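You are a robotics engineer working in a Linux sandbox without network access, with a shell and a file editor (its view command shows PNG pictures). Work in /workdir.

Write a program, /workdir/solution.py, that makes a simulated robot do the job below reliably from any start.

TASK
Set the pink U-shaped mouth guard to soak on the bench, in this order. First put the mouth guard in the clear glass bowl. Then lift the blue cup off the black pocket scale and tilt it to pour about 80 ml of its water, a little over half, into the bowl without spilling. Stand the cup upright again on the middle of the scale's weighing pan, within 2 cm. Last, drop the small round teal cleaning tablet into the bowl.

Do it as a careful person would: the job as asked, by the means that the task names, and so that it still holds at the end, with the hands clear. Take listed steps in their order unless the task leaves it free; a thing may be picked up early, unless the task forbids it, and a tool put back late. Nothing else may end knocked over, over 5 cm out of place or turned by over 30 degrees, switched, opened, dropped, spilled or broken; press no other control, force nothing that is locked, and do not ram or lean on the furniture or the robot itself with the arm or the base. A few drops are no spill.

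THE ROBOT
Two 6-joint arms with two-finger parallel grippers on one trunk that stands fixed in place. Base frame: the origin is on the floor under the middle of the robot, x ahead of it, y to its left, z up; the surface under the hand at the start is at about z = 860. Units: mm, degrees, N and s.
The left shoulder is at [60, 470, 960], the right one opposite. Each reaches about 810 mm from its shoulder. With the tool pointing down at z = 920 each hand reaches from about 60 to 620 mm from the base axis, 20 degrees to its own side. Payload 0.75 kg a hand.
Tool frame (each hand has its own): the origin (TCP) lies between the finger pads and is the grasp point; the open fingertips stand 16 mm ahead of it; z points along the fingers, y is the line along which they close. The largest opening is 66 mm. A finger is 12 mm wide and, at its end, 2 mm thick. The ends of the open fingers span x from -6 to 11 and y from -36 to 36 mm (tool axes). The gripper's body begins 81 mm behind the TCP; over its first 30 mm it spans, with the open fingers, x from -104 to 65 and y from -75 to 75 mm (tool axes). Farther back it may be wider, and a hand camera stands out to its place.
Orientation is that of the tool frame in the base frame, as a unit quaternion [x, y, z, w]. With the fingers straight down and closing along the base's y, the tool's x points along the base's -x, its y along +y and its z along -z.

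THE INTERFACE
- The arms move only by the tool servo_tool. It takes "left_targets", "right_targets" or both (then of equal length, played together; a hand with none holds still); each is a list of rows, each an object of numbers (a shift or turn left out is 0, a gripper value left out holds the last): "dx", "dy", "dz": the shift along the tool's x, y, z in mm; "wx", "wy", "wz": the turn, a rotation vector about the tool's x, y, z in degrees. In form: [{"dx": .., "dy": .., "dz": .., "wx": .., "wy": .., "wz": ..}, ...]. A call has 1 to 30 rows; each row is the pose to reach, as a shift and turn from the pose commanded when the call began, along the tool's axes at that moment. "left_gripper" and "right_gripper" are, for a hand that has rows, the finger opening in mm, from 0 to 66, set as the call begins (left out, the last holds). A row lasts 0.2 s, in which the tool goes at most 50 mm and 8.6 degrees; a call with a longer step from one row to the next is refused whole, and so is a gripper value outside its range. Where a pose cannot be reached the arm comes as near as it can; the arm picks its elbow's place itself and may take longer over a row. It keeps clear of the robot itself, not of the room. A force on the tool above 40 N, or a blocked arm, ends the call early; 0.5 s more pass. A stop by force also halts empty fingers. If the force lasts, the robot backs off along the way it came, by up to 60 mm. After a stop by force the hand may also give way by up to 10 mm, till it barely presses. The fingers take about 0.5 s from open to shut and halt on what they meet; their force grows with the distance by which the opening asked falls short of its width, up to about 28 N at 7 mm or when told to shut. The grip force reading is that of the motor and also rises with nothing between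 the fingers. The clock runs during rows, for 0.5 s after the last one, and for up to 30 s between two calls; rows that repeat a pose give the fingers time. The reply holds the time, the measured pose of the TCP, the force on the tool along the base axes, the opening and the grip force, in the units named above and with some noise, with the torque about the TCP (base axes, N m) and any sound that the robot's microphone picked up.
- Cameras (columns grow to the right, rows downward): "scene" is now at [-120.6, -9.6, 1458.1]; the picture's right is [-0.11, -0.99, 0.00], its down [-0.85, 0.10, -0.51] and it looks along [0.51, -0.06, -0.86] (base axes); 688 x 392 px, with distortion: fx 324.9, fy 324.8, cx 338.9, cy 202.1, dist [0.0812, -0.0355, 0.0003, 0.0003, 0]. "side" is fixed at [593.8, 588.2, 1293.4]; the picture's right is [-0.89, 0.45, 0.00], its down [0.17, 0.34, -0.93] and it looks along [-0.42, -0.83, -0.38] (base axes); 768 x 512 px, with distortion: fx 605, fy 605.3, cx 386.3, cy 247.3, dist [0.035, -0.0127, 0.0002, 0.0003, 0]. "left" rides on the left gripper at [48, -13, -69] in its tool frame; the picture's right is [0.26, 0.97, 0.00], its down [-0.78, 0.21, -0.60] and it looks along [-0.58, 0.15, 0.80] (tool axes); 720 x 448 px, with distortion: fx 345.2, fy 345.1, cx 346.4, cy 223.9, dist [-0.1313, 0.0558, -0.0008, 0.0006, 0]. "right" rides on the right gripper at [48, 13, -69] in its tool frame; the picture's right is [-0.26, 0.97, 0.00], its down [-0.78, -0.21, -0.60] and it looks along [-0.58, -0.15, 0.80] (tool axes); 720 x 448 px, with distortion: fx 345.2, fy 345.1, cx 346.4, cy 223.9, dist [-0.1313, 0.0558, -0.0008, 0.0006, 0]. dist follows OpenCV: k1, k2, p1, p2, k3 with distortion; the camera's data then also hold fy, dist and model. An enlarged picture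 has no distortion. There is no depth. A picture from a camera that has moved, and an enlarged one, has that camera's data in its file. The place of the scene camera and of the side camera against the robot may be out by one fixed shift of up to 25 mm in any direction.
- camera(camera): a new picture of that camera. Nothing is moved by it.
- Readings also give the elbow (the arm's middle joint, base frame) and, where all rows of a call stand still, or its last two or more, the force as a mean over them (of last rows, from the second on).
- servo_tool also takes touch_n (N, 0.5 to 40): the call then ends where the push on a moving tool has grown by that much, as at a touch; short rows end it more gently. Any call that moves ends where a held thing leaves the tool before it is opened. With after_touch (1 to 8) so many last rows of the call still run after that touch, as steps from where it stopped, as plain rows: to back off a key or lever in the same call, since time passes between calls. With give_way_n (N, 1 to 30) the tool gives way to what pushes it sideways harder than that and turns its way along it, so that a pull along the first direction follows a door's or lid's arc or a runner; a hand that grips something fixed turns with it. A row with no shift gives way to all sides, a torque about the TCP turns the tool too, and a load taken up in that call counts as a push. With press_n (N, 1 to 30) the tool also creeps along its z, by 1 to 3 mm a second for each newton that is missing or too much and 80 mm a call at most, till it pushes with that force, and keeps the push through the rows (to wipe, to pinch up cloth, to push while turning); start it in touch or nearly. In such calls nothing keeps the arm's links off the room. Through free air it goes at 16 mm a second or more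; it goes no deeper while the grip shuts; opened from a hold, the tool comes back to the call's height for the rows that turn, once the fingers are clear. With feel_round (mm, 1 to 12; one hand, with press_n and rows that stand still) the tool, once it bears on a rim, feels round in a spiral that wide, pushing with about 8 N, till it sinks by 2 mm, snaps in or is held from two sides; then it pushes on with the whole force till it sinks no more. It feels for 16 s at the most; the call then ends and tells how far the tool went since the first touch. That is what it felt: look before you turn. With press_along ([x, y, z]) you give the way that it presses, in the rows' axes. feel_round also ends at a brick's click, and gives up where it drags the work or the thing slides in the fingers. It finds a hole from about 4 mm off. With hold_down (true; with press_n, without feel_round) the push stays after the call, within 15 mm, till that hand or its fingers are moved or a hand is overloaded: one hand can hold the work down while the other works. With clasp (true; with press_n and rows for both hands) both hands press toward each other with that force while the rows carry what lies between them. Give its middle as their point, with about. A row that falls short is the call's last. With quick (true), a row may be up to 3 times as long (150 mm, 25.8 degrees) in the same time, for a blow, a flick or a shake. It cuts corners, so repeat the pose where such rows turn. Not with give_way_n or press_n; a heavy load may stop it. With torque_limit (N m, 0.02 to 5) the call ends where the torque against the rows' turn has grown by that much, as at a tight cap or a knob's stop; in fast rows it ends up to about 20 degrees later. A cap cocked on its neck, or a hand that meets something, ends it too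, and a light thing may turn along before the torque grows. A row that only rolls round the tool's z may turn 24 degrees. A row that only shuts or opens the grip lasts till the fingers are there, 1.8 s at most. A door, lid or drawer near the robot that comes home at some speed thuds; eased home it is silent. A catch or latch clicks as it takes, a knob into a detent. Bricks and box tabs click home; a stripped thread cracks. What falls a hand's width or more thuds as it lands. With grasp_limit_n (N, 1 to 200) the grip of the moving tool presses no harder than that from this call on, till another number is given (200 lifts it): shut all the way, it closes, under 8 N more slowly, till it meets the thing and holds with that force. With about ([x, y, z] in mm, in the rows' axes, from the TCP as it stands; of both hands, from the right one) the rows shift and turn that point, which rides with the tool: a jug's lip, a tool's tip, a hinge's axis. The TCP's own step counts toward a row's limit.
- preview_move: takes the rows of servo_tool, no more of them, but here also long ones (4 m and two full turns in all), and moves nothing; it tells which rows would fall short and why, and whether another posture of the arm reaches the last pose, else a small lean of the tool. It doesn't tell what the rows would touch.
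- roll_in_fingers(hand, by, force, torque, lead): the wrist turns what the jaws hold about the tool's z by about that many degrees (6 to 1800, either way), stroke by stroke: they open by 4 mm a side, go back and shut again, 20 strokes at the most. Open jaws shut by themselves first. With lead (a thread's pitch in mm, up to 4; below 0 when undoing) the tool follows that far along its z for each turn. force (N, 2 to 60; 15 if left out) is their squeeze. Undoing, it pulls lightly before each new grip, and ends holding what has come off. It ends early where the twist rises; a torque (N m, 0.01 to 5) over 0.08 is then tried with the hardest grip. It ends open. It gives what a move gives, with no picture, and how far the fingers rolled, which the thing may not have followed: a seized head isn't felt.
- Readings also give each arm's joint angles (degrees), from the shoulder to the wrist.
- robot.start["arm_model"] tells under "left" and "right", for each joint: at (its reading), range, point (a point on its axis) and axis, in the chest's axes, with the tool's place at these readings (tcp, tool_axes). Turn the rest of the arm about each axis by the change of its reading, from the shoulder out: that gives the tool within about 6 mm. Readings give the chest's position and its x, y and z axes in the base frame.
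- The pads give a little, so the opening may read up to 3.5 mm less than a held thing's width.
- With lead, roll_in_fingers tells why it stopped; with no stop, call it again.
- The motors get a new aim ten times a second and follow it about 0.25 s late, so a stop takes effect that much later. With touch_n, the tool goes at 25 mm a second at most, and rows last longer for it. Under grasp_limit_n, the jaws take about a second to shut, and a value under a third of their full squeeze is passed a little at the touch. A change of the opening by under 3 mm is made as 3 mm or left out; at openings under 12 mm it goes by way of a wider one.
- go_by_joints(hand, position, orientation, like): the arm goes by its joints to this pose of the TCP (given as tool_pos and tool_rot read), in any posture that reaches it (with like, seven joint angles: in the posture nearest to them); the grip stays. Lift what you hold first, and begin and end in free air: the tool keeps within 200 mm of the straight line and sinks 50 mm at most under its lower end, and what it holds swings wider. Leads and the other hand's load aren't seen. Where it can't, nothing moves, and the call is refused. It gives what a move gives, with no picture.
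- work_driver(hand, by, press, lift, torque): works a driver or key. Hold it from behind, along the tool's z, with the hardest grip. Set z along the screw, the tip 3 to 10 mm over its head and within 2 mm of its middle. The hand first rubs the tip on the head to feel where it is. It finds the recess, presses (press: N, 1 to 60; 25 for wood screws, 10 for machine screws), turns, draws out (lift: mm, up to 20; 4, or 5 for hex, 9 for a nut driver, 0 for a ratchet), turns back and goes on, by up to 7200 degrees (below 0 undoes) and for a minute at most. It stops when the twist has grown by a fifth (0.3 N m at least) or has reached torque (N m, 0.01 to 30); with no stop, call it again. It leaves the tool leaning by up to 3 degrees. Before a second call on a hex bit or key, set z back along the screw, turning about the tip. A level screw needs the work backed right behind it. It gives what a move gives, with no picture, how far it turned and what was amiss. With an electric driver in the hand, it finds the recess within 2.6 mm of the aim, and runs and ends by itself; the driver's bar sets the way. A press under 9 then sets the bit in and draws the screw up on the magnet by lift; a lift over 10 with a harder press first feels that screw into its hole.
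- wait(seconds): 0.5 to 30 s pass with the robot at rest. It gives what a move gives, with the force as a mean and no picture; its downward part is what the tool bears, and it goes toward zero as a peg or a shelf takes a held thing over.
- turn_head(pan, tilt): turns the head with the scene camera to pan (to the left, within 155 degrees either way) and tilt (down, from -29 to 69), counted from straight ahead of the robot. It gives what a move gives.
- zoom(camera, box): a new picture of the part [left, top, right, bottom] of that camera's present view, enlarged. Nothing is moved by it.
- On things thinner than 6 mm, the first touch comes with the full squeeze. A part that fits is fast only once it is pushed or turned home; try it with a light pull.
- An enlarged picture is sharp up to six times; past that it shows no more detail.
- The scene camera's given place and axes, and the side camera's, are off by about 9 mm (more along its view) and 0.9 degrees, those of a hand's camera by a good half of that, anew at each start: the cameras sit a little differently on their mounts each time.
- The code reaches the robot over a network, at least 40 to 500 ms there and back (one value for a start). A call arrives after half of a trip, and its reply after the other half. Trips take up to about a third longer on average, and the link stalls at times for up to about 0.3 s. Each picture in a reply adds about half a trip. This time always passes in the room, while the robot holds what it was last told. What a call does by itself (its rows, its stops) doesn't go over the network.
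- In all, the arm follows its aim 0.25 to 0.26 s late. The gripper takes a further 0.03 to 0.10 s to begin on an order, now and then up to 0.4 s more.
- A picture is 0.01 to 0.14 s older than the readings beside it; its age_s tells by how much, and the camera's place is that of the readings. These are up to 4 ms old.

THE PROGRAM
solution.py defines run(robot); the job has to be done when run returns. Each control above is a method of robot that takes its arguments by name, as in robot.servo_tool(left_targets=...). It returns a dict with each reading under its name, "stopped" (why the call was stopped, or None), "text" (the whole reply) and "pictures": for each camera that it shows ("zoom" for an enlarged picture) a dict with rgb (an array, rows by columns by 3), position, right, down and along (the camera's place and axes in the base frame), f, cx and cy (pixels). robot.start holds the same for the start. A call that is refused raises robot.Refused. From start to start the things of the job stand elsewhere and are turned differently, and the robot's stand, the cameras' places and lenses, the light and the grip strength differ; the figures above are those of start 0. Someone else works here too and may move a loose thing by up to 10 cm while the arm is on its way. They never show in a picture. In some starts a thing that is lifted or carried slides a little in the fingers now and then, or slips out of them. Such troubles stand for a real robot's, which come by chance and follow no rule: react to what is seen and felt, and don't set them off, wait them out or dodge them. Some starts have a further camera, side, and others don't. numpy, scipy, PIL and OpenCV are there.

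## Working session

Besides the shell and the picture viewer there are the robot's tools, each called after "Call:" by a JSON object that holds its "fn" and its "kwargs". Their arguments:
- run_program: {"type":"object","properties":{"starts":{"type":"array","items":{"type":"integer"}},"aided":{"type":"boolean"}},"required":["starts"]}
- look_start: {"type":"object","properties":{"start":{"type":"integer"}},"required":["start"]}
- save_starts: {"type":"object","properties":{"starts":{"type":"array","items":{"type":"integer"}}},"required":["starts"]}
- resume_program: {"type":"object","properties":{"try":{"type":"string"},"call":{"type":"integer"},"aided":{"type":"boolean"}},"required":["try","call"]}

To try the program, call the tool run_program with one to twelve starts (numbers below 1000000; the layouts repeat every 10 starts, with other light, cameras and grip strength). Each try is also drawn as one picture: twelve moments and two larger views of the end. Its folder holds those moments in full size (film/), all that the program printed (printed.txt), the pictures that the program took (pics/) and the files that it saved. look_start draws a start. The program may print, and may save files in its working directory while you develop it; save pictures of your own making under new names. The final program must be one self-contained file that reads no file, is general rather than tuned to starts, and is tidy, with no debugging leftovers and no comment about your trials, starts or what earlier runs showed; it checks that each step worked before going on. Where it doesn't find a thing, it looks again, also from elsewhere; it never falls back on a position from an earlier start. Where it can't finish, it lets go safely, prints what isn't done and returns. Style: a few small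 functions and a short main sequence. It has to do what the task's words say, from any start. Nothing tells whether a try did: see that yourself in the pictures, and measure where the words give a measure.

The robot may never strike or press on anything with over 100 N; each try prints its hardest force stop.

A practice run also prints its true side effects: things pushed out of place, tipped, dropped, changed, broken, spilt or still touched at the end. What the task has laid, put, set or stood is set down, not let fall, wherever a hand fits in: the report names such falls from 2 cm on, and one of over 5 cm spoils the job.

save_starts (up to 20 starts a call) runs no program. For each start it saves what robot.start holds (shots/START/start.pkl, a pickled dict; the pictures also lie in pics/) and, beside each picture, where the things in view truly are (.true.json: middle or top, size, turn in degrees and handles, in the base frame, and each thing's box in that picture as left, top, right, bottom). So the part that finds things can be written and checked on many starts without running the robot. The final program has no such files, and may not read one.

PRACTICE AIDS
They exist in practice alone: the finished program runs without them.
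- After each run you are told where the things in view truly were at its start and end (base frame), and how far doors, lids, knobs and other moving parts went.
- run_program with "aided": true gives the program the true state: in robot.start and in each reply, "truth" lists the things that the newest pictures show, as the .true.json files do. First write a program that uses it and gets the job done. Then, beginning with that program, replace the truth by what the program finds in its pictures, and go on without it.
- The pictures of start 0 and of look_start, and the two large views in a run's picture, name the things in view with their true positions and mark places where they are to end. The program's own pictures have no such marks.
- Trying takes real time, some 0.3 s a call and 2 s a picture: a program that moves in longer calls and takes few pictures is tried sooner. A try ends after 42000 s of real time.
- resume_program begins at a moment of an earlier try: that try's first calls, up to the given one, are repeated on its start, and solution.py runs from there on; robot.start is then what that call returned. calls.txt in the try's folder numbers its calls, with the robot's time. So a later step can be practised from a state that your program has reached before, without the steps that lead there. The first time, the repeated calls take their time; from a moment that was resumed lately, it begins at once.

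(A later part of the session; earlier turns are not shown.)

Call:
{"fn": "run_program", "kwargs": {"starts": [420,421,422,423,424,425,426,427,428,429]}}

```text
start 420: the program ran to its end; ended at 183 s after 165 calls; force stops 0; side effects: none; picture: runs/038_start420/film.png
truly, at the start (base frame, mm): mouth guard middle [326.0, -324.0, 865.0], turned 149.0 degrees; glass blending bowl middle [308.0, -86.0, 885.0], turned 104.0 degrees; rinse cup middle [424.0, 125.0, 927.0], turned -95.0 degrees; pocket scale pan top [424.0, 125.0, 879.0], turned -95.0 degrees; cleaning tablet middle [454.0, -318.0, 864.0], turned 163.0 degrees; distilled water bottle cap middle [621.0, 428.0, 1021.0], turned -95.0 degrees; distilled water bottle middle [621.0, 428.0, 943.0], turned -95.0 degrees; silver ring middle [586.0, 351.0, 867.0], turned -95.0 degrees; press-on nail strip middle [621.0, 539.0, 866.0], turned -95.0 degrees; gold ring middle [616.0, 349.0, 866.0], turned -95.0 degrees; jewelry dish middle [601.0, 310.0, 868.0], turned -95.0 degrees; nail polish cap middle [650.0, 637.0, 913.0], turned -95.0 degrees; bangle middle [599.0, 288.0, 867.0], turned -95.0 degrees; battery test button middle [541.0, -335.0, 883.0], slid to -0.0 (shut 0.0, open 3.0); nail polish bottle middle [650.0, 637.0, 878.0], turned -95.0 degrees; press-on nail strip middle [691.0, 533.0, 866.0], turned -95.0 degrees
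truly, at the end (base frame, mm): mouth guard middle [305.0, -94.0, 874.0], turned 145.0 degrees; glass blending bowl middle [309.0, -86.0, 885.0], turned 104.0 degrees; rinse cup middle [422.0, 124.0, 927.0], turned -96.0 degrees; pocket scale pan top [423.0, 125.0, 879.0], turned -95.0 degrees; cleaning tablet middle [314.0, -84.0, 881.0], turned 105.0 degrees; tuesday morning lid middle [513.0, -479.0, 884.0], turned to -0.0 degrees (shut 0.0, open 110.0); wednesday morning lid middle [511.0, -505.0, 884.0], turned to -0.0 degrees (shut 0.0, open 110.0); monday morning lid middle [515.0, -453.0, 884.0], turned to -0.0 degrees (shut 0.0, open 110.0); thursday morning lid middle [508.0, -532.0, 884.0], turned to -0.0 degrees (shut 0.0, open 110.0); sunday morning lid middle [518.0, -427.0, 884.0], turned to -0.0 degrees (shut 0.0, open 110.0); distilled water bottle cap middle [621.0, 428.0, 1021.0], turned -95.0 degrees; friday morning lid middle [506.0, -558.0, 884.0], turned to -0.0 degrees (shut 0.0, open 110.0); saturday morning lid middle [504.0, -584.0, 884.0], turned to -0.0 degrees (shut 0.0, open 110.0); morning pill organizer middle [513.0, -506.0, 871.0], turned -95.0 degrees; battery test button middle [541.0, -335.0, 883.0], slid to -0.0 (shut 0.0, open 3.0); distilled water bottle middle [621.0, 428.0, 943.0], turned -95.0 degrees
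truly, parts that move: battery test button slides from 0 (shut) to 3 (open) mm: -0 at the start, -0 to -0 on the way, -0 at the end; sunday morning lid turns from 0 (shut) to 110 (open) degrees: -0 at the start, -0 to -0 on the way, -0 at the end; monday morning lid turns from 0 (shut) to 110 (open) degrees: -0 at the start, -0 to -0 on the way, -0 at the end; battery contact spring slides from 0 (shut) to 3 (open) mm: -0 at the start, -0 to -0 on the way, -0 at the end; tare button slides from 0 (shut) to 3 (open) mm: -0 at the start, -0 to -0 on the way, -0 at the end; tuesday morning lid turns from 0 (shut) to 110 (open) degrees: -0 at the start, -0 to -0 on the way, -0 at the end; wednesday morning lid turns from 0 (shut) to 110 (open) degrees: -0 at the start, -0 to -0 on the way, -0 at the end; thursday morning lid turns from 0 (shut) to 110 (open) degrees: -0 at the start, -0 to -0 on the way, -0 at the end
Poured 79 g; the cup stands 2 mm off the middle.
Done.

start 421: the program ran to its end; ended at 179 s after 165 calls; force stops 0; side effects: none; picture: runs/038_start421/film.png
truly, at the start (base frame, mm): mouth guard middle [395.0, -142.0, 865.0], turned 158.0 degrees; glass blending bowl middle [491.0, 72.0, 885.0], turned 76.0 degrees; rinse cup middle [478.0, 217.0, 927.0], turned -94.0 degrees; pocket scale pan top [478.0, 217.0, 879.0], turned -94.0 degrees; cleaning tablet middle [492.0, -259.0, 864.0], turned 76.0 degrees; tare button middle [412.0, 187.0, 879.0], slid to -0.0 (shut 0.0, open 3.0); pocket scale middle [458.0, 218.0, 869.0], turned -94.0 degrees; battery test button middle [605.0, -240.0, 883.0], slid to -0.0 (shut 0.0, open 3.0); lipstick cap middle [645.0, 165.0, 910.0], turned -94.0 degrees
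truly, at the end (base frame, mm): mouth guard middle [474.0, 77.0, 877.0], turned -174.0 degrees; glass blending bowl middle [491.0, 71.0, 885.0], turned 75.0 degrees; rinse cup middle [477.0, 218.0, 927.0], turned -93.0 degrees; pocket scale pan top [478.0, 217.0, 879.0], turned -94.0 degrees; cleaning tablet middle [507.0, 82.0, 869.0], turned 12.0 degrees; saturday morning lid middle [572.0, -490.0, 884.0], turned to -0.0 degrees (shut 0.0, open 110.0); friday morning lid middle [574.0, -464.0, 884.0], turned to -0.0 degrees (shut 0.0, open 110.0); thursday morning lid middle [576.0, -438.0, 884.0], turned to -0.0 degrees (shut 0.0, open 110.0); wednesday morning lid middle [577.0, -411.0, 884.0], turned to -0.0 degrees (shut 0.0, open 110.0); tuesday morning lid middle [579.0, -385.0, 884.0], turned to -0.0 degrees (shut 0.0, open 110.0); distilled water bottle cap middle [670.0, 524.0, 1021.0], turned -94.0 degrees; morning pill organizer middle [580.0, -412.0, 871.0], turned -94.0 degrees; vitamin tablet middle [570.0, -561.0, 867.0], turned -94.0 degrees; monday morning lid middle [581.0, -359.0, 884.0], turned to -0.0 degrees (shut 0.0, open 110.0); vitamin tablet middle [569.0, -589.0, 867.0], turned -94.0 degrees; tare button middle [412.0, 187.0, 879.0], slid to -0.0 (shut 0.0, open 3.0)
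truly, parts that move: tare button slides from 0 (shut) to 3 (open) mm: -0 at the start, -0 to -0 on the way, -0 at the end; battery test button slides from 0 (shut) to 3 (open) mm: -0 at the start, -0 to -0 on the way, -0 at the end; saturday morning lid turns from 0 (shut) to 110 (open) degrees: -0 at the start, -0 to -0 on the way, -0 at the end; friday morning lid turns from 0 (shut) to 110 (open) degrees: -0 at the start, -0 to -0 on the way, -0 at the end; thursday morning lid turns from 0 (shut) to 110 (open) degrees: -0 at the start, -0 to -0 on the way, -0 at the end; wednesday morning lid turns from 0 (shut) to 110 (open) degrees: -0 at the start, -0 to -0 on the way, -0 at the end; tuesday morning lid turns from 0 (shut) to 110 (open) degrees: -0 at the start, -0 to -0 on the way, -0 at the end; monday morning lid turns from 0 (shut) to 110 (open) degrees: -0 at the start, -0 to -0 on the way, -0 at the end
Poured 80 g; the cup stands 1 mm off the middle.
Done.

start 422: the program ran to its end; ended at 198 s after 165 calls; force stops 0; side effects: none; picture: runs/038_start422/film.png
truly, at the start (base frame, mm): mouth guard middle [246.0, -172.0, 865.0], turned -150.0 degrees; glass blending bowl middle [393.0, -142.0, 885.0], turned 46.0 degrees; rinse cup middle [376.0, 159.0, 927.0], turned -90.0 degrees; pocket scale pan top [376.0, 159.0, 879.0], turned -90.0 degrees; cleaning tablet middle [316.0, -249.0, 864.0], turned -151.0 degrees; tare button middle [312.0, 125.0, 879.0], slid to -0.0 (shut 0.0, open 3.0); pocket scale middle [356.0, 159.0, 869.0], turned -90.0 degrees; lipstick cap middle [546.0, 117.0, 910.0], turned -90.0 degrees; battery test button middle [531.0, -289.0, 883.0], slid to -0.0 (shut 0.0, open 3.0); lipstick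 middle [546.0, 117.0, 893.0], turned -90.0 degrees; bronzer compact lid middle [546.0, 17.0, 872.0], turned to -0.0 degrees (shut 0.0, open 120.0); battery tester middle [564.0, -268.0, 877.0], turned -90.0 degrees; sunday morning lid middle [515.0, -383.0, 884.0], turned to -0.0 degrees (shut 0.0, open 110.0); bronzer compact middle [546.0, 17.0, 864.0], turned -90.0 degrees; monday morning lid middle [515.0, -409.0, 884.0], turned to -0.0 degrees (shut 0.0, open 110.0); tuesday morning lid middle [515.0, -436.0, 884.0], turned to -0.0 degrees (shut 0.0, open 110.0)
truly, at the end (base frame, mm): mouth guard middle [381.0, -134.0, 876.0], turned -118.0 degrees; glass blending bowl middle [394.0, -142.0, 885.0], turned 47.0 degrees; rinse cup middle [374.0, 160.0, 927.0], turned -95.0 degrees; pocket scale pan top [376.0, 159.0, 879.0], turned -90.0 degrees; cleaning tablet middle [407.0, -149.0, 873.0], turned 127.0 degrees; distilled water bottle cap middle [549.0, 477.0, 1021.0], turned -90.0 degrees; distilled water bottle middle [549.0, 477.0, 943.0], turned -90.0 degrees; wednesday morning lid middle [515.0, -462.0, 884.0], turned to -0.0 degrees (shut 0.0, open 110.0); thursday morning lid middle [515.0, -489.0, 884.0], turned to -0.0 degrees (shut 0.0, open 110.0); tuesday morning lid middle [515.0, -436.0, 884.0], turned to -0.0 degrees (shut 0.0, open 110.0); friday morning lid middle [514.0, -515.0, 884.0], turned to -0.0 degrees (shut 0.0, open 110.0); monday morning lid middle [515.0, -409.0, 884.0], turned to -0.0 degrees (shut 0.0, open 110.0); saturday morning lid middle [514.0, -541.0, 884.0], turned to -0.0 degrees (shut 0.0, open 110.0); sunday morning lid middle [515.0, -383.0, 884.0], turned to -0.0 degrees (shut 0.0, open 110.0); morning pill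 organizer middle [517.0, -462.0, 871.0], turned -90.0 degrees; silver ring middle [520.0, 398.0, 867.0], turned -90.0 degrees
truly, parts that move: tare button slides from 0 (shut) to 3 (open) mm: -0 at the start, -0 to -0 on the way, -0 at the end; battery test button slides from 0 (shut) to 3 (open) mm: -0 at the start, -0 to -0 on the way, -0 at the end; bronzer compact lid turns from 0 (shut) to 120 (open) degrees: -0 at the start, -0 to -0 on the way, -0 at the end; sunday morning lid turns from 0 (shut) to 110 (open) degrees: -0 at the start, -0 to -0 on the way, -0 at the end; monday morning lid turns from 0 (shut) to 110 (open) degrees: -0 at the start, -0 to -0 on the way, -0 at the end; tuesday morning lid turns from 0 (shut) to 110 (open) degrees: -0 at the start, -0 to -0 on the way, -0 at the end; wednesday morning lid turns from 0 (shut) to 110 (open) degrees: -0 at the start, -0 to -0 on the way, -0 at the end; thursday morning lid turns from 0 (shut) to 110 (open) degrees: -0 at the start, -0 to -0 on the way, -0 at the end
Poured 80 g; the cup stands 2 mm off the middle.
Done.

start 423: the program ran to its end; ended at 228 s after 165 calls; force stops 0; side effects: none; picture: runs/038_start423/film.png
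truly, at the start (base frame, mm): mouth guard middle [353.0, -203.0, 865.0], turned 67.0 degrees; glass blending bowl middle [356.0, -58.0, 885.0], turned -16.0 degrees; rinse cup middle [373.0, 105.0, 927.0], turned -90.0 degrees; pocket scale pan top [373.0, 105.0, 879.0], turned -90.0 degrees; cleaning tablet middle [325.0, -291.0, 864.0], turned 6.0 degrees; tare button middle [309.0, 71.0, 879.0], slid to -0.0 (shut 0.0, open 3.0); pocket scale middle [353.0, 105.0, 869.0], turned -90.0 degrees; lipstick cap middle [543.0, 66.0, 910.0], turned -90.0 degrees; lipstick middle [543.0, 66.0, 893.0], turned -90.0 degrees; battery test button middle [531.0, -341.0, 883.0], slid to -0.0 (shut 0.0, open 3.0); bronzer compact lid middle [543.0, -34.0, 872.0], turned to -0.0 degrees (shut 0.0, open 120.0); bronzer compact middle [543.0, -34.0, 864.0], turned -90.0 degrees; battery tester middle [563.0, -319.0, 877.0], turned -90.0 degrees; battery contact spring middle [592.0, -293.0, 887.0], slid to -0.0 (shut 0.0, open 3.0); bangle middle [532.0, 284.0, 867.0], turned -90.0 degrees; sunday morning lid middle [516.0, -435.0, 884.0], turned to -0.0 degrees (shut 0.0, open 110.0)
truly, at the end (base frame, mm): mouth guard middle [344.0, -55.0, 878.0], turned 154.0 degrees; glass blending bowl middle [356.0, -58.0, 885.0], turned -16.0 degrees; rinse cup middle [373.0, 107.0, 927.0], turned -89.0 degrees; pocket scale pan top [373.0, 105.0, 879.0], turned -90.0 degrees; cleaning tablet middle [375.0, -49.0, 869.0], turned -59.0 degrees; distilled water bottle cap middle [542.0, 426.0, 1021.0], turned -90.0 degrees; distilled water bottle middle [542.0, 426.0, 943.0], turned -90.0 degrees; monday morning lid middle [516.0, -462.0, 884.0], turned to -0.0 degrees (shut 0.0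, open 110.0); tuesday morning lid middle [516.0, -488.0, 884.0], turned to -0.0 degrees (shut 0.0, open 110.0); sunday morning lid middle [516.0, -435.0, 884.0], turned to -0.0 degrees (shut 0.0, open 110.0); wednesday morning lid middle [516.0, -514.0, 884.0], turned to -0.0 degrees (shut 0.0, open 110.0); thursday morning lid middle [516.0, -541.0, 884.0], turned to -0.0 degrees (shut 0.0, open 110.0); friday morning lid middle [516.0, -567.0, 884.0], turned to -0.0 degrees (shut 0.0, open 110.0); morning pill organizer middle [518.0, -514.0, 871.0], turned -90.0 degrees; saturday morning lid middle [516.0, -594.0, 884.0], turned to -0.0 degrees (shut 0.0, open 110.0); press-on nail strip middle [532.0, 536.0, 866.0], turned -90.0 degrees
truly, parts that move: tare button slides from 0 (shut) to 3 (open) mm: -0 at the start, -0 to -0 on the way, -0 at the end; battery test button slides from 0 (shut) to 3 (open) mm: -0 at the start, -0 to -0 on the way, -0 at the end; bronzer compact lid turns from 0 (shut) to 120 (open) degrees: -0 at the start, -0 to -0 on the way, -0 at the end; battery contact spring slides from 0 (shut) to 3 (open) mm: -0 at the start, -0 to -0 on the way, -0 at the end; sunday morning lid turns from 0 (shut) to 110 (open) degrees: -0 at the start, -0 to -0 on the way, -0 at the end; monday morning lid turns from 0 (shut) to 110 (open) degrees: -0 at the start, -0 to -0 on the way, -0 at the end; tuesday morning lid turns from 0 (shut) to 110 (open) degrees: -0 at the start, -0 to -0 on the way, -0 at the end; wednesday morning lid turns from 0 (shut) to 110 (open) degrees: -0 at the start, -0 to -0 on the way, -0 at the end
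Poured 87 g; the cup stands 1 mm off the middle.
Done.

start 424: the program ran to its end; ended at 197 s after 166 calls; force stops 0; side effects: none; picture: runs/038_start424/film.png
truly, at the start (base frame, mm): mouth guard middle [385.0, -194.0, 865.0], turned -48.0 degrees; glass blending bowl middle [456.0, 90.0, 885.0], turned -173.0 degrees; rinse cup middle [419.0, 290.0, 927.0], turned -92.0 degrees; pocket scale pan top [419.0, 290.0, 879.0], turned -92.0 degrees; cleaning tablet middle [399.0, -87.0, 864.0], turned 52.0 degrees; tare button middle [354.0, 258.0, 879.0], slid to -0.0 (shut 0.0, open 3.0); pocket scale middle [399.0, 290.0, 869.0], turned -92.0 degrees; lipstick cap middle [587.0, 243.0, 910.0], turned -92.0 degrees; lipstick middle [587.0, 243.0, 893.0], turned -92.0 degrees; bronzer compact lid middle [583.0, 143.0, 872.0], turned to -0.0 degrees (shut 0.0, open 120.0); battery test button middle [558.0, -164.0, 883.0], slid to -0.0 (shut 0.0, open 3.0); bronzer compact middle [583.0, 143.0, 864.0], turned -92.0 degrees; sunday morning lid middle [539.0, -257.0, 884.0], turned to -0.0 degrees (shut 0.0, open 110.0); battery tester middle [591.0, -143.0, 877.0], turned -92.0 degrees; monday morning lid middle [538.0, -283.0, 884.0], turned to -0.0 degrees (shut 0.0, open 110.0); bangle middle [586.0, 461.0, 867.0], turned -92.0 degrees
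truly, at the end (base frame, mm): mouth guard middle [444.0, 81.0, 876.0], turned -152.0 degrees; glass blending bowl middle [456.0, 90.0, 885.0], turned -173.0 degrees; rinse cup middle [419.0, 287.0, 927.0], turned -92.0 degrees; pocket scale pan top [419.0, 290.0, 879.0], turned -92.0 degrees; cleaning tablet middle [469.0, 112.0, 869.0], turned -41.0 degrees; pocket scale middle [399.0, 290.0, 869.0], turned -92.0 degrees; tare button middle [354.0, 258.0, 879.0], slid to -0.0 (shut 0.0, open 3.0); distilled water bottle cap middle [602.0, 602.0, 1021.0], turned -92.0 degrees; saturday morning lid middle [532.0, -415.0, 884.0], turned to -0.0 degrees (shut 0.0, open 110.0); friday morning lid middle [534.0, -388.0, 884.0], turned to -0.0 degrees (shut 0.0, open 110.0); vitamin tablet middle [533.0, -486.0, 867.0], turned -92.0 degrees; vitamin tablet middle [532.0, -514.0, 867.0], turned -92.0 degrees; thursday morning lid middle [535.0, -362.0, 884.0], turned to -0.0 degrees (shut 0.0, open 110.0); vitamin tablet middle [531.0, -542.0, 867.0], turned -92.0 degrees; tablet dish middle [546.0, -516.0, 868.0], turned -92.0 degrees; wednesday morning lid middle [536.0, -336.0, 884.0], turned to -0.0 degrees (shut 0.0, open 110.0)
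truly, parts that move: tare button slides from 0 (shut) to 3 (open) mm: -0 at the start, -0 to -0 on the way, -0 at the end; bronzer compact lid turns from 0 (shut) to 120 (open) degrees: -0 at the start, -0 to -0 on the way, -0 at the end; battery test button slides from 0 (shut) to 3 (open) mm: -0 at the start, -0 to -0 on the way, -0 at the end; sunday morning lid turns from 0 (shut) to 110 (open) degrees: -0 at the start, -0 to -0 on the way, -0 at the end; monday morning lid turns from 0 (shut) to 110 (open) degrees: -0 at the start, -0 to -0 on the way, -0 at the end; saturday morning lid turns from 0 (shut) to 110 (open) degrees: -0 at the start, -0 to -0 on the way, -0 at the end; friday morning lid turns from 0 (shut) to 110 (open) degrees: -0 at the start, -0 to -0 on the way, -0 at the end; thursday morning lid turns from 0 (shut) to 110 (open) degrees: -0 at the start, -0 to -0 on the way, -0 at the end
Poured 75 g; the cup stands 2 mm off the middle.
Done.

start 425: the program ran to its end; ended at 180 s after 211 calls; force stops 0; side effects: rinse cup tipped; spilled 149 ml or g; something was spilt; picture: runs/038_start425/film.png
truly, at the start (base frame, mm): mouth guard middle [341.0, -278.0, 865.0], turned -142.0 degrees; glass blending bowl middle [389.0, -14.0, 885.0], turned -135.0 degrees; rinse cup middle [390.0, 165.0, 927.0], turned -86.0 degrees; pocket scale pan top [390.0, 165.0, 879.0], turned -86.0 degrees; cleaning tablet middle [468.0, -180.0, 864.0], turned -39.0 degrees; tare button middle [329.0, 127.0, 879.0], slid to -0.0 (shut 0.0, open 3.0); pocket scale middle [371.0, 164.0, 869.0], turned -86.0 degrees; lipstick cap middle [563.0, 136.0, 910.0], turned -86.0 degrees; lipstick middle [563.0, 136.0, 893.0],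 turned -86.0 degrees; bronzer compact lid middle [569.0, 36.0, 872.0], turned to -0.0 degrees (shut 0.0, open 120.0); bronzer compact middle [569.0, 36.0, 864.0], turned -86.0 degrees; battery test button middle [576.0, -271.0, 883.0], slid to -0.0 (shut 0.0, open 3.0); battery tester middle [606.0, -247.0, 877.0], turned -86.0 degrees; top middle bench drawer middle [435.0, -32.0, 713.0], slid to 0.0 (shut 0.0, open 359.0); battery contact spring middle [634.0, -220.0, 887.0], slid to -0.0 (shut 0.0, open 3.0); bangle middle [539.0, 353.0, 867.0], turned -86.0 degrees
truly, at the end (base frame, mm): mouth guard middle [386.0, -15.0, 870.0], turned 141.0 degrees; glass blending bowl middle [389.0, -14.0, 885.0], turned -135.0 degrees; rinse cup middle [387.0, 169.0, 911.0], turned -144.0 degrees; pocket scale pan top [390.0, 164.0, 879.0], turned -87.0 degrees; cleaning tablet middle [468.0, -180.0, 864.0], turned -39.0 degrees; distilled water bottle cap middle [540.0, 495.0, 1021.0], turned -86.0 degrees; distilled water bottle middle [540.0, 495.0, 943.0], turned -86.0 degrees; silver ring middle [517.0, 413.0, 867.0], turned -86.0 degrees; wednesday morning lid middle [571.0, -445.0, 884.0], turned to -0.0 degrees (shut 0.0, open 110.0); thursday morning lid middle [573.0, -471.0, 884.0], turned to -0.0 degrees (shut 0.0, open 110.0); tuesday morning lid middle [569.0, -418.0, 884.0], turned to -0.0 degrees (shut 0.0, open 110.0); friday morning lid middle [574.0, -497.0, 884.0], turned to -0.0 degrees (shut 0.0, open 110.0); monday morning lid middle [568.0, -392.0, 884.0], turned to -0.0 degrees (shut 0.0, open 110.0); jewelry dish middle [538.0, 375.0, 868.0], turned -86.0 degrees; saturday morning lid middle [576.0, -524.0, 884.0], turned to -0.0 degrees (shut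 0.0, open 110.0); press-on nail strip middle [524.0, 604.0, 866.0], turned -86.0 degrees
truly, parts that move: tare button slides from 0 (shut) to 3 (open) mm: -0 at the start, -0 to -0 on the way, -0 at the end; bronzer compact lid turns from 0 (shut) to 120 (open) degrees: -0 at the start, -0 to -0 on the way, -0 at the end; battery test button slides from 0 (shut) to 3 (open) mm: -0 at the start, -0 to -0 on the way, -0 at the end; top middle bench drawer slides from 0 (shut) to 359 (open) mm: 0 at the start, 0 to 0 on the way, 0 at the end; battery contact spring slides from 0 (shut) to 3 (open) mm: -0 at the start, -0 to -0 on the way, -0 at the end; wednesday morning lid turns from 0 (shut) to 110 (open) degrees: -0 at the start, -0 to -0 on the way, -0 at the end; thursday morning lid turns from 0 (shut) to 110 (open) degrees: -0 at the start, -0 to -0 on the way, -0 at the end; tuesday morning lid turns from 0 (shut) to 110 (open) degrees: -0 at the start, -0 to -0 on the way, -0 at the end
Trouble in pouring the water and standing the cup back: the cup is not to be seen.
Trouble in pouring the water and standing the cup back: the cup is not to be seen.
Trouble in pouring the water and standing the cup back: the cup is not to be seen.
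Trouble in pouring the water and standing the cup back: the scale's display is not to be seen.
Trouble in pouring the water and standing the cup back: the scale's display is not to be seen.
Trouble in pouring the water and standing the cup back: the cup is not to be seen.
Not done: pouring the water and standing the cup back; keeping the mouth guard in the water; dropping the tablet in the bowl.

start 426: the program ran to its end; ended at 187 s after 167 calls; force stops 0; side effects: rinse cup tipped; spilled 150 ml or g; rinse cup is still touched; rinse cup was dropped, not set down; something was spilt; picture: runs/038_start426/film.png
truly, at the start (base frame, mm): mouth guard middle [333.0, -308.0, 865.0], turned -123.0 degrees; glass blending bowl middle [375.0, -131.0, 885.0], turned -86.0 degrees; rinse cup middle [440.0, 82.0, 927.0], turned -96.0 degrees; pocket scale pan top [440.0, 82.0, 879.0], turned -96.0 degrees; cleaning tablet middle [478.0, -225.0, 864.0], turned -27.0 degrees; tare button middle [372.0, 55.0, 879.0], slid to -0.0 (shut 0.0, open 3.0); pocket scale middle [420.0, 84.0, 869.0], turned -96.0 degrees; lipstick cap middle [605.0, 25.0, 910.0], turned -96.0 degrees; lipstick middle [605.0, 25.0, 893.0], turned -96.0 degrees; bronzer compact lid middle [595.0, -74.0, 872.0], turned to -0.0 degrees (shut 0.0, open 120.0); bronzer compact middle [595.0, -74.0, 864.0], turned -96.0 degrees; battery test button middle [552.0, -379.0, 883.0], slid to -0.0 (shut 0.0, open 3.0); battery tester middle [586.0, -360.0, 877.0], turned -96.0 degrees; sunday morning lid middle [527.0, -470.0, 884.0], turned to -0.0 degrees (shut 0.0, open 110.0)
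truly, at the end (base frame, mm): mouth guard middle [373.0, -147.0, 870.0], turned 138.0 degrees; glass blending bowl middle [374.0, -147.0, 885.0], turned -74.0 degrees; rinse cup middle [214.0, -147.0, 861.0], turned -132.0 degrees; pocket scale pan top [467.0, 112.0, 879.0], turned -104.0 degrees; cleaning tablet middle [478.0, -225.0, 864.0], turned -27.0 degrees; monday morning lid middle [524.0, -496.0, 884.0], turned to -0.0 degrees (shut 0.0, open 110.0); sunday morning lid middle [527.0, -470.0, 884.0], turned to -0.0 degrees (shut 0.0, open 110.0); tuesday morning lid middle [521.0, -523.0, 884.0], turned to -0.0 degrees (shut 0.0, open 110.0); wednesday morning lid middle [519.0, -549.0, 884.0], turned to -0.0 degrees (shut 0.0, open 110.0); thursday morning lid middle [516.0, -575.0, 884.0], turned to -0.0 degrees (shut 0.0, open 110.0); friday morning lid middle [513.0, -602.0, 884.0], turned to -0.0 degrees (shut 0.0, open 110.0); morning pill organizer middle [521.0, -549.0, 871.0], turned -96.0 degrees; saturday morning lid middle [511.0, -628.0, 884.0], turned to -0.0 degrees (shut 0.0, open 110.0); battery test button middle [552.0, -379.0, 883.0], slid to -0.0 (shut 0.0, open 3.0); distilled water bottle cap middle [641.0, 383.0, 1021.0], turned -96.0 degrees; battery tester middle [586.0, -360.0, 877.0], turned -96.0 degrees
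truly, parts that move: tare button slides from 0 (shut) to 3 (open) mm: -0 at the start, -0 to -0 on the way, -0 at the end; bronzer compact lid turns from 0 (shut) to 120 (open) degrees: -0 at the start, -0 to -0 on the way, -0 at the end; battery test button slides from 0 (shut) to 3 (open) mm: -0 at the start, -0 to -0 on the way, -0 at the end; sunday morning lid turns from 0 (shut) to 110 (open) degrees: -0 at the start, -0 to -0 on the way, -0 at the end; monday morning lid turns from 0 (shut) to 110 (open) degrees: -0 at the start, -0 to -0 on the way, -0 at the end; tuesday morning lid turns from 0 (shut) to 110 (open) degrees: -0 at the start, -0 to -0 on the way, -0 at the end; wednesday morning lid turns from 0 (shut) to 110 (open) degrees: -0 at the start, -0 to -0 on the way, -0 at the end; thursday morning lid turns from 0 (shut) to 110 (open) degrees: -0 at the start, -0 to -0 on the way, -0 at the end
Trouble in pouring the water and standing the cup back: the left arm was held up.
Trouble in pouring the water and standing the cup back: the cup is not to be seen.
Trouble in pouring the water and standing the cup back: the cup is not to be seen.
Trouble in pouring the water and standing the cup back: the cup is not to be seen.
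Trouble in pouring the water and standing the cup back: the cup is not to be seen.
Trouble in pouring the water and standing the cup back: the cup is not to be seen.
Not done: pouring the water and standing the cup back; keeping the mouth guard in the water; dropping the tablet in the bowl.

start 427: the program ran to its end; ended at 242 s after 165 calls; force stops 0; side effects: none; picture: runs/038_start427/film.png
truly, at the start (base frame, mm): mouth guard middle [314.0, -203.0, 865.0], turned -169.0 degrees; glass blending bowl middle [450.0, -112.0, 885.0], turned 129.0 degrees; rinse cup middle [420.0, 127.0, 927.0], turned -85.0 degrees; pocket scale pan top [420.0, 127.0, 879.0], turned -85.0 degrees; cleaning tablet middle [425.0, -250.0, 864.0], turned 18.0 degrees; tare button middle [358.0, 88.0, 879.0], slid to -0.0 (shut 0.0, open 3.0); pocket scale middle [400.0, 125.0, 869.0], turned -85.0 degrees; battery test button middle [612.0, -306.0, 883.0], slid to -0.0 (shut 0.0, open 3.0); lipstick cap middle [592.0, 101.0, 910.0], turned -85.0 degrees; lipstick middle [592.0, 101.0, 893.0], turned -85.0 degrees; sunday morning lid middle [604.0, -401.0, 884.0], turned to -0.0 degrees (shut 0.0, open 110.0); bronzer compact lid middle [600.0, 1.0, 872.0], turned to -0.0 degrees (shut 0.0, open 120.0); battery tester middle [643.0, -282.0, 877.0], turned -85.0 degrees; monday morning lid middle [606.0, -427.0, 884.0], turned to -0.0 degrees (shut 0.0, open 110.0); bronzer compact middle [600.0, 1.0, 864.0], turned -85.0 degrees; tuesday morning lid middle [609.0, -453.0, 884.0], turned to -0.0 degrees (shut 0.0, open 110.0)
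truly, at the end (base frame, mm): mouth guard middle [460.0, -120.0, 877.0], turned -143.0 degrees; glass blending bowl middle [449.0, -112.0, 885.0], turned 129.0 degrees; rinse cup middle [418.0, 129.0, 927.0], turned -87.0 degrees; pocket scale pan top [420.0, 127.0, 879.0], turned -85.0 degrees; cleaning tablet middle [447.0, -116.0, 869.0], turned -61.0 degrees; distilled water bottle cap middle [564.0, 459.0, 1021.0], turned -85.0 degrees; distilled water bottle middle [564.0, 459.0, 943.0], turned -85.0 degrees; silver ring middle [542.0, 377.0, 867.0], turned -85.0 degrees; press-on nail strip middle [545.0, 568.0, 866.0], turned -85.0 degrees; gold ring middle [572.0, 380.0, 866.0], turned -85.0 degrees; nail polish cap middle [557.0, 670.0, 913.0], turned -85.0 degrees; tuesday morning lid middle [609.0, -453.0, 884.0], turned to -0.0 degrees (shut 0.0, open 110.0); jewelry dish middle [563.0, 339.0, 868.0], turned -85.0 degrees; monday morning lid middle [606.0, -427.0, 884.0], turned to -0.0 degrees (shut 0.0, open 110.0); wednesday morning lid middle [611.0, -480.0, 884.0], turned to -0.0 degrees (shut 0.0, open 110.0); sunday morning lid middle [604.0, -401.0, 884.0], turned to -0.0 degrees (shut 0.0, open 110.0)
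truly, parts that move: tare button slides from 0 (shut) to 3 (open) mm: -0 at the start, -0 to -0 on the way, -0 at the end; battery test button slides from 0 (shut) to 3 (open) mm: -0 at the start, -0 to -0 on the way, -0 at the end; sunday morning lid turns from 0 (shut) to 110 (open) degrees: -0 at the start, -0 to -0 on the way, -0 at the end; bronzer compact lid turns from 0 (shut) to 120 (open) degrees: -0 at the start, -0 to -0 on the way, -0 at the end; monday morning lid turns from 0 (shut) to 110 (open) degrees: -0 at the start, -0 to -0 on the way, -0 at the end; tuesday morning lid turns from 0 (shut) to 110 (open) degrees: -0 at the start, -0 to -0 on the way, -0 at the end; wednesday morning lid turns from 0 (shut) to 110 (open) degrees: -0 at the start, -0 to -0 on the way, -0 at the end; top middle bench drawer slides from 0 (shut) to 359 (open) mm: 0 at the start, 0 to 0 on the way, 0 at the end
Poured 79 g; the cup stands 2 mm off the middle.
Done.

start 428: the program ran to its end; ended at 155 s after 176 calls; force stops 0; side effects: rinse cup tipped; spilled 149 ml or g; rinse cup was dropped, not set down; something was spilt; picture: runs/038_start428/film.png
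truly, at the start (base frame, mm): mouth guard middle [281.0, -207.0, 865.0], turned 0.0 degrees; glass blending bowl middle [417.0, -36.0, 885.0], turned 127.0 degrees; rinse cup middle [444.0, 135.0, 927.0], turned -96.0 degrees; pocket scale pan top [444.0, 135.0, 879.0], turned -96.0 degrees; cleaning tablet middle [441.0, -192.0, 864.0], turned -107.0 degrees; tare button middle [377.0, 108.0, 879.0], slid to -0.0 (shut 0.0, open 3.0); pocket scale middle [424.0, 137.0, 869.0], turned -96.0 degrees; lipstick cap middle [609.0, 79.0, 910.0], turned -96.0 degrees; lipstick middle [609.0, 79.0, 893.0], turned -96.0 degrees; bronzer compact lid middle [599.0, -21.0, 872.0], turned to -0.0 degrees (shut 0.0, open 120.0); bronzer compact middle [599.0, -21.0, 864.0], turned -96.0 degrees; battery test button middle [557.0, -325.0, 883.0], slid to -0.0 (shut 0.0, open 3.0); top middle bench drawer middle [457.0, -67.0, 713.0], slid to 0.0 (shut 0.0, open 359.0)
truly, at the end (base frame, mm): mouth guard middle [421.0, -57.0, 870.0], turned 149.0 degrees; glass blending bowl middle [422.0, -58.0, 885.0], turned 139.0 degrees; rinse cup middle [320.0, 25.0, 892.0], turned -137.0 degrees; pocket scale pan top [444.0, 135.0, 879.0], turned -96.0 degrees; cleaning tablet middle [441.0, -192.0, 864.0], turned -107.0 degrees; wednesday morning lid middle [524.0, -496.0, 884.0], turned to -0.0 degrees (shut 0.0, open 110.0); tuesday morning lid middle [527.0, -470.0, 884.0], turned to -0.0 degrees (shut 0.0, open 110.0); thursday morning lid middle [522.0, -522.0, 884.0], turned to -0.0 degrees (shut 0.0, open 110.0); monday morning lid middle [529.0, -443.0, 884.0], turned to -0.0 degrees (shut 0.0, open 110.0); friday morning lid middle [519.0, -548.0, 884.0], turned to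 -0.0 degrees (shut 0.0, open 110.0); sunday morning lid middle [532.0, -417.0, 884.0], turned to -0.0 degrees (shut 0.0, open 110.0); saturday morning lid middle [516.0, -575.0, 884.0], turned to -0.0 degrees (shut 0.0, open 110.0); morning pill organizer middle [527.0, -496.0, 871.0], turned -96.0 degrees; distilled water bottle cap middle [645.0, 437.0, 1021.0], turned -96.0 degrees; vitamin tablet middle [513.0, -645.0, 867.0], turned -96.0 degrees; battery test button middle [557.0, -325.0, 883.0], slid to -0.0 (shut 0.0, open 3.0)
truly, parts that move: tare button slides from 0 (shut) to 3 (open) mm: -0 at the start, -0 to -0 on the way, -0 at the end; bronzer compact lid turns from 0 (shut) to 120 (open) degrees: -0 at the start, -0 to -0 on the way, -0 at the end; battery test button slides from 0 (shut) to 3 (open) mm: -0 at the start, -0 to -0 on the way, -0 at the end; top middle bench drawer slides from 0 (shut) to 359 (open) mm: 0 at the start, 0 to 0 on the way, 0 at the end; wednesday morning lid turns from 0 (shut) to 110 (open) degrees: -0 at the start, -0 to -0 on the way, -0 at the end; tuesday morning lid turns from 0 (shut) to 110 (open) degrees: -0 at the start, -0 to -0 on the way, -0 at the end; thursday morning lid turns from 0 (shut) to 110 (open) degrees: -0 at the start, -0 to -0 on the way, -0 at the end; monday morning lid turns from 0 (shut) to 110 (open) degrees: -0 at the start, -0 to -0 on the way, -0 at the end
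Trouble in pouring the water and standing the cup back: the left arm was held up.
Trouble in pouring the water and standing the cup back: the cup is not to be seen.
Trouble in pouring the water and standing the cup back: the cup is not to be seen.
Trouble in pouring the water and standing the cup back: the cup is not to be seen.
Trouble in pouring the water and standing the cup back: the cup is not to be seen.
Trouble in pouring the water and standing the cup back: the cup is not to be seen.
Not done: pouring the water and standing the cup back; keeping the mouth guard in the water; dropping the tablet in the bowl.

start 429: the program ran to its end; ended at 151 s after 165 calls; force stops 0; side effects: rinse cup tipped; spilled 149 ml or g; something was spilt; picture: runs/038_start429/film.png
truly, at the start (base frame, mm): mouth guard middle [334.0, -33.0, 865.0], turned 71.0 degrees; glass blending bowl middle [516.0, -42.0, 885.0], turned 119.0 degrees; rinse cup middle [398.0, 219.0, 927.0], turned -85.0 degrees; pocket scale pan top [398.0, 219.0, 879.0], turned -85.0 degrees; cleaning tablet middle [399.0, -224.0, 864.0], turned -132.0 degrees; tare button middle [337.0, 180.0, 879.0], slid to -0.0 (shut 0.0, open 3.0); pocket scale middle [378.0, 217.0, 869.0], turned -85.0 degrees; lipstick cap middle [570.0, 193.0, 910.0], turned -85.0 degrees; lipstick middle [570.0, 193.0, 893.0], turned -85.0 degrees; bronzer compact lid middle [578.0, 93.0, 872.0], turned to -0.0 degrees (shut 0.0, open 120.0); bronzer compact middle [578.0, 93.0, 864.0], turned -85.0 degrees; battery test button middle [591.0, -214.0, 883.0], slid to -0.0 (shut 0.0, open 3.0); sunday morning lid middle [583.0, -309.0, 884.0], turned to -0.0 degrees (shut 0.0, open 110.0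); battery tester middle [621.0, -190.0, 877.0], turned -85.0 degrees; top middle bench drawer middle [446.0, 22.0, 713.0], slid to 0.0 (shut 0.0, open 359.0); monday morning lid middle [586.0, -335.0, 884.0], turned to -0.0 degrees (shut 0.0, open 110.0)
truly, at the end (base frame, mm): mouth guard middle [525.0, -38.0, 870.0], turned 159.0 degrees; glass blending bowl middle [516.0, -42.0, 885.0], turned 119.0 degrees; rinse cup middle [523.0, 300.0, 892.0], turned 175.0 degrees; pocket scale pan top [398.0, 218.0, 879.0], turned -85.0 degrees; cleaning tablet middle [399.0, -224.0, 864.0], turned -132.0 degrees; distilled water bottle cap middle [541.0, 551.0, 1021.0], turned -85.0 degrees; distilled water bottle middle [541.0, 551.0, 943.0], turned -85.0 degrees; silver ring middle [520.0, 469.0, 867.0], turned -85.0 degrees; jewelry dish middle [541.0, 431.0, 868.0], turned -85.0 degrees; gold ring middle [550.0, 472.0, 866.0], turned -85.0 degrees; bangle middle [543.0, 409.0, 867.0], turned -85.0 degrees; pocket scale middle [378.0, 217.0, 869.0], turned -85.0 degrees; friday morning lid middle [594.0, -440.0, 884.0], turned to -0.0 degrees (shut 0.0, open 110.0); saturday morning lid middle [596.0, -467.0, 884.0], turned to -0.0 degrees (shut 0.0, open 110.0); thursday morning lid middle [592.0, -414.0, 884.0], turned to -0.0 degrees (shut 0.0, open 110.0); tare button middle [337.0, 179.0, 879.0], slid to -0.0 (shut 0.0, open 3.0)
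truly, parts that move: tare button slides from 0 (shut) to 3 (open) mm: -0 at the start, -0 to -0 on the way, -0 at the end; bronzer compact lid turns from 0 (shut) to 120 (open) degrees: -0 at the start, -0 to -0 on the way, -0 at the end; battery test button slides from 0 (shut) to 3 (open) mm: -0 at the start, -0 to -0 on the way, -0 at the end; sunday morning lid turns from 0 (shut) to 110 (open) degrees: -0 at the start, -0 to -0 on the way, -0 at the end; top middle bench drawer slides from 0 (shut) to 359 (open) mm: 0 at the start, 0 to 0 on the way, 0 at the end; monday morning lid turns from 0 (shut) to 110 (open) degrees: -0 at the start, -0 to -0 on the way, -0 at the end; friday morning lid turns from 0 (shut) to 110 (open) degrees: -0 at the start, -0 to -0 on the way, -0 at the end; saturday morning lid turns from 0 (shut) to 110 (open) degrees: -0 at the start, -0 to -0 on the way, -0 at the end
Trouble in pouring the water and standing the cup back: the left arm was held up.
Trouble in pouring the water and standing the cup back: the cup is not to be seen.
Trouble in pouring the water and standing the cup back: the cup is not to be seen.
Trouble in pouring the water and standing the cup back: the cup is not to be seen.
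Trouble in pouring the water and standing the cup back: the cup is not to be seen.
Trouble in pouring the water and standing the cup back: the cup is not to be seen.
Not done: pouring the water and standing the cup back; keeping the mouth guard in the water; dropping the tablet in the bowl.
```

```bash
cd /workdir/runs; for s in 425 426 428 429; do echo == $s; sed -n '/#5[3-9] fit see_cup/,/Trouble/p' 038_start$s/log.txt | grep -v -E "patch|grams" | head -42 | cut -c1-140; done
```

```text
== 425
  #54 fit see_cup [417.8 160.1 879. ] axis [-2.1 -0.4 57.3] q 0.95
  #55 fit see_bowl [412.7 -21.9 860.1] axis [-0.1  0.1 57.3] q 1.00
  #56 fit see_bowl [411.7 -22.2 860.4] axis [-0.3  0.1 57.3] q 0.84
#57 l __init__ pos [ 367.   250.2 1076.4] att [90.  0.] lag [ 2.2 -2.7  2.6] w 66.0 F [-11.   8.  -6.]
#58 l __init__ pos [ 365.   253.4 1004.5] att [48.  0.] lag [-0.7  2.8  9.5] w 66.0 F [11. -6.  2.]
  #59 fit see_cup [391.1 161.2 875.3] axis [ 0.8  1.1 57.3] q 0.83
#60 l __init__ pos [345.3 244.8 936.7] att [35. 12.] lag [-1.1  2.2 -1.9] w 66.0 F [ 1. -3.  7.]
#61 l __init__ pos [345.1 244.8 936.2] att [35.  0.] lag [-0.9  2.2 -1.4] w 66.0 F [2. 1. 4.]
  #62 fit see_cup [388.6 157.8 879.4] axis [ 2.1  1.4 57.2] q 0.88
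#63 l __init__ pos [352.9 226.9 916.4] att [34.7 -3. ] lag [ 4.2 -1.4  3.6] w 66.0 F [-9.  5.  4.]
  #64 fit see_cup [389.5 157.9 879.7] axis [ 1.9  1.5 57.2] q 0.85
#65 l __init__ pos [365.6 207.5 916.3] att [34.5 -2.9] lag [ 4.6 -1.   1.9] w 66.0 F [-10.   8.   2.]
  #66 fit see_cup [388.3 158.6 879.5] axis [ 1.9  1.5 57.2] q 0.79
#67 l __init__ pos [371.3 197.5 909. ] att [34.5 -2.9] lag [ 3.8 -1.5  2.5] w 66.0 F [-9.  7.  3.]
  #68 fit see_cup [388.5 158.4 879.3] axis [ 1.9  1.6 57.2] q 0.77
#69 l __init__ pos [375.7 185.9 904.5] att [34.5 -2.9] lag [ 4.1 -1.4  3.2] w 66.0 F [-9.  8.  3.]
  #70 fit see_cup [388.3 158.5 879.2] axis [ 1.9  1.8 57.2] q 0.62
#71 l __init__ pos [383.8 172.6 901.4] att [34.5 -2.9] lag [ 2.6 -1.4  3. ] w 66.0 F [-10.   7.   3.]
#72 l __init__ pos [387.7 158.7 900.6] att [34.5 -2.9] lag [ 3.9 -0.9  1.6] w 66.0 F [-9.  8.  4.]
#74 l grip (0, 10) pos [389.2 157.8 900.3] w 59.2 sq 9.2
#76 l lift pos [ 390.4  159.  1015.4] att [34.5 -2.9] lag [ 1.2 -1.2 21.8] w 62.4 F [  1.  -1. -11.]
  #78 fit see_cup [382.8 148.2 962.8] axis [ 1.  -0.5 57.3] q 0.23
>> Trouble in pouring the water and standing the cup back: the cup is not to be seen.
== 426
  #54 fit see_cup [460.7  79.1 879.1] axis [-1.1 -1.2 57.3] q 0.93
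  #55 fit see_bowl [ 385.4 -136.   859.9] axis [ 0.  -0.1 57.3] q 0.95
  #56 fit see_bowl [ 385.2 -136.1  859.9] axis [-0.1 -0.1 57.3] q 0.89
#57 l __init__ pos [ 417.4  171.8 1078.5] att [90.  0.] lag [-0.  -2.6  0.6] w 66.0 F [-19.  16. -13.]
#58 l __init__ pos [ 414.5  176.9 1003.1] att [48.  0.] lag [-1.4  1.3 11. ] w 66.0 F [ 15. -10.   1.]
  #59 fit see_cup [438.3  79.1 872.8] axis [ 2.   0.3 57.3] q 0.87
#60 l __init__ pos [398.6 165.6 938.3] att [35. 12.] lag [-2.9  0.4 -4.5] w 66.0 F [ 2. -2.  6.]
#61 l __init__ pos [396.1 165.1 936.6] att [35.  0.] lag [-0.4  0.9 -2.8] w 66.0 F [-3. -1.  4.]
  #62 fit see_cup [443.1  74.  884.2] axis [ 1.5  1.7 57.3] q 0.89
#63 l __init__ pos [412.1 143.4 922. ] att [34.  -2.5] lag [ 2.4 -1.5  1.4] w 66.0 F [-11.   8.   4.]
  #64 fit see_cup [442.9  74.5 884.1] axis [ 1.4  1.9 57.3] q 0.88
#65 l __init__ pos [421.9 126.  920.2] att [33.8 -2.5] lag [ 1.8 -1.6  0.3] w 66.0 F [-12.  10.   2.]
  #66 fit see_cup [442.7  74.9 883.3] axis [ 1.2  2.5 57.2] q 0.86
#67 l __init__ pos [426.2 115.  912.7] att [33.8 -2.5] lag [ 1.9 -2.   0.9] w 66.0 F [-10.   9.   3.]
  #68 fit see_cup [442.2  76.4 883.1] axis [ 1.5  2.1 57.2] q 0.79
#69 l __init__ pos [430.4 104.8 908.6] att [33.8 -2.5] lag [ 2.2 -2.1  1.3] w 66.0 F [-10.   9.   4.]
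  #70 fit see_cup [442.6  76.  882.5] axis [ 1.5  2.1 57.2] q 0.79
#71 l __init__ pos [436.1  90.4 905.7] att [33.8 -2.5] lag [ 3.1 -2.   0.1] w 66.0 F [-12.  11.   4.]
#72 l __init__ pos [443.1  76.2 902.4] att [33.8 -2.5] lag [ 3.1 -1.5  0.3] w 66.0 F [-12.  12.   3.]
#74 l grip (0, 10) pos [444.7  74.8 902.3] w 58.5 sq 8.7
#76 l lift pos [ 446.3   75.1 1010. ] att [33.8 -2.5] lag [-0.1 -0.4 27.7] w 58.5 F [ -2.  -1. -11.]
  #78 fit see_cup [444.   76.1 990. ] axis [ 2.6  1.9 57.2] q 0.48
   STOPPED stopped in row 8 (left hand): the held thing left the tool; the commanded pose is now the measured one
   TEXT stopped in row 8 (left hand): the held thing left the tool; the commanded pose is now the measured one
#79 l follow pos [ 358.2   10.1 1003.5] att [35.4 -0.7] lag [0. 0. 0.] w 37.5 F [-1.  2.  0.]
>> Trouble in pouring the water and standing the cup back: the left arm was held up.
== 428
  #54 fit see_cup [455.4 120.7 879.8] axis [-2.  -0.1 57.3] q 0.89
  #55 fit see_bowl [421.4 -54.1 860. ] axis [ 0.   0.  57.3] q 0.83
  #56 fit see_bowl [421.6 -55.  860. ] axis [-0.1  0.1 57.3] q 0.86
#57 l __init__ pos [ 412.   212.5 1074.6] att [90.  0.] lag [-4.4 -3.9  5.2] w 66.0 F [-15.  11. -10.]
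#58 l __init__ pos [ 407.4  216.4 1003.1] att [48.  0.] lag [-4.6  0.9 11.7] w 66.0 F [14. -8.  1.]
  #59 fit see_cup [453.9 131.7 892.9] axis [-1.2  3.3 57.2] q 0.96
#60 l __init__ pos [406.1 213.3 955.2] att [35. 12.] lag [-2.2  2.8 -0.5] w 66.0 F [ 1. -2.  6.]
#61 l __init__ pos [406.9 214.5 954.6] att [35.  0.] lag [-3.   1.6  0.1] w 66.0 F [-4.  0.  3.]
  #62 fit see_cup [454.7 145.9 885. ] axis [-0.7  2.  57.3] q 0.83
#63 l __init__ pos [418.5 209.  928.4] att [32.9 -0.5] lag [-3.9  2.  -1.4] w 66.0 F [-0. -2.  6.]
  #64 fit see_cup [452.3 147.6 881. ] axis [ 0.4  0.8 57.3] q 0.86
#65 l __init__ pos [421.7 197.4 913.4] att [34.5 -0.9] lag [-1.1  0.   1.2] w 66.0 F [-10.   7.   1.]
  #66 fit see_cup [451.9 147.  881.4] axis [ 0.3  1.  57.3] q 0.80
#67 l __init__ pos [430.6 185.1 911.3] att [34.5 -0.9] lag [-0.9 -1.4  1.4] w 66.0 F [-11.   6.   3.]
  #68 fit see_cup [450.8 146.9 881.1] axis [ 0.4  0.9 57.3] q 0.79
#69 l __init__ pos [434.5 172.3 906.8] att [34.5 -0.9] lag [ 0.4 -0.6  1.7] w 66.0 F [-10.   8.   4.]
  #70 fit see_cup [450.1 146.5 881.1] axis [ 0.3  1.1 57.3] q 0.59
#71 l __init__ pos [444.2 158.7 903.1] att [34.5 -0.9] lag [-1.2  0.6  1.6] w 66.0 F [-10.   8.   3.]
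#72 l __init__ pos [449.9 147.3 900.4] att [34.5 -0.9] lag [-0.9  0.2  2.3] w 66.0 F [-11.   8.   2.]
#74 l grip (0, 10) pos [449.9 147.1 900. ] w 58.8 sq 10.2
#76 l lift pos [ 451.2  147.4 1010.7] att [34.5 -0.9] lag [-2.2  0.1 27. ] w 58.8 F [  1.  -2. -12.]
  #78 fit see_cup [451.5 144.7 992. ] axis [ 0.1  4.4 57.1] q 0.46
#79 l follow pos [412.5 120.1 994.9] att [35.  0.] lag [-6.3  0.6 16.3] w 58.5 F [13. -8. -3.]
  #80 fit see_bowl [421.8 -55.1 859.8] axis [ 0.1  0.  57.3] q 0.82
STATE 80
  #82 fit see_cup [412.8 116.9 975.3] axis [-0.5  4.5 57.1] q 0.49
   STOPPED stopped in row 5 (left hand): the held thing left the tool; the commanded pose is now the measured one
   TEXT heard: thud
   TEXT stopped in row 5 (left hand): the held thing left the tool; the commanded pose is now the measured one
#83 l pour pos [ 387.4   59.1 1012.3] att [35.  -0.6] lag [0. 0. 0.] w 32.8 F [-3. -0. -2.]
>> Trouble in pouring the water and standing the cup back: the left arm was held up.
== 429
  #54 fit see_cup [392.7 251.2 878.2] axis [-0.6 -0.5 57.3] q 0.92
  #55 fit see_bowl [508.7 -10.7 860. ] axis [-0.  -0.  57.3] q 0.96
  #56 fit see_bowl [509.  -11.3 859.8] axis [ 0.2  0.  57.3] q 0.92
#57 l __init__ pos [ 332.6  333.  1074.4] att [90.  0.] lag [ 0.4 -1.6  3.8] w 65.9 F [-4.  2.  1.]
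#58 l __init__ pos [ 329.4  338.7 1005.9] att [48.  0.] lag [-2.4  0.7  7.3] w 65.9 F [14. -4.  4.]
  #59 fit see_cup [407.  216.7 884.9] axis [-1.4  0.6 57.3] q 0.83
#60 l __init__ pos [349.8 292.6 941.7] att [35. 12.] lag [-1.9  1.1  0.5] w 65.9 F [ 2. -1.  6.]
#61 l __init__ pos [349.2 292.1 940.4] att [35.  0.] lag [-1.3  1.6  1.8] w 65.9 F [0. 1. 2.]
  #62 fit see_cup [402.  223.8 878.8] axis [-0.4 -0.4 57.3] q 0.91
#63 l __init__ pos [357.1 284.9 917.4] att [35.1  0.8] lag [ 2.8 -0.3  5.2] w 65.9 F [-12.   5.   3.]
  #64 fit see_cup [400.6 223.8 877.8] axis [-0.3 -0.6 57.3] q 0.88
#65 l __init__ pos [369.5 268.5 913.8] att [35.3  0.8] lag [2.8 0.1 4.2] w 65.9 F [-12.   7.   4.]
  #66 fit see_cup [400.  223.7 877.8] axis [-0.2 -0.5 57.3] q 0.86
#67 l __init__ pos [376.3 258.8 907.9] att [35.3  0.8] lag [ 2.9 -0.5  4.2] w 65.9 F [-12.   6.   4.]
  #68 fit see_cup [399.6 223.5 877.7] axis [-0.3 -0.4 57.3] q 0.80
#69 l __init__ pos [382.4 248.7 902.9] att [35.3  0.8] lag [ 3.2 -1.   5. ] w 65.9 F [-12.   6.   4.]
  #70 fit see_cup [398.9 223.1 877.8] axis [-0.2 -0.3 57.3] q 0.68
#71 l __init__ pos [390.7 235.2 901.1] att [35.3  0.8] lag [ 2.9 -0.8  3.6] w 65.9 F [-12.   7.   1.]
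#72 l __init__ pos [397.7 223.1 897.2] att [35.3  0.8] lag [ 4.  -0.9  4.2] w 65.9 F [-11.   8.   4.]
#74 l grip (0, 10) pos [398.9 222.2 897.2] w 59.0 sq 8.2
   STOPPED stopped in row 10 (left hand): the held thing left the tool; the commanded pose is now the measured one
   TEXT stopped in row 10 (left hand): the held thing left the tool; the commanded pose is now the measured one
#76 l lift pos [401.5 223.1 978. ] att [36.9 -0.9] lag [0. 0. 0.] w 28.1 F [-1.  0.  1.]
>> Trouble in pouring the water and standing the cup back: the left arm was held up.
```

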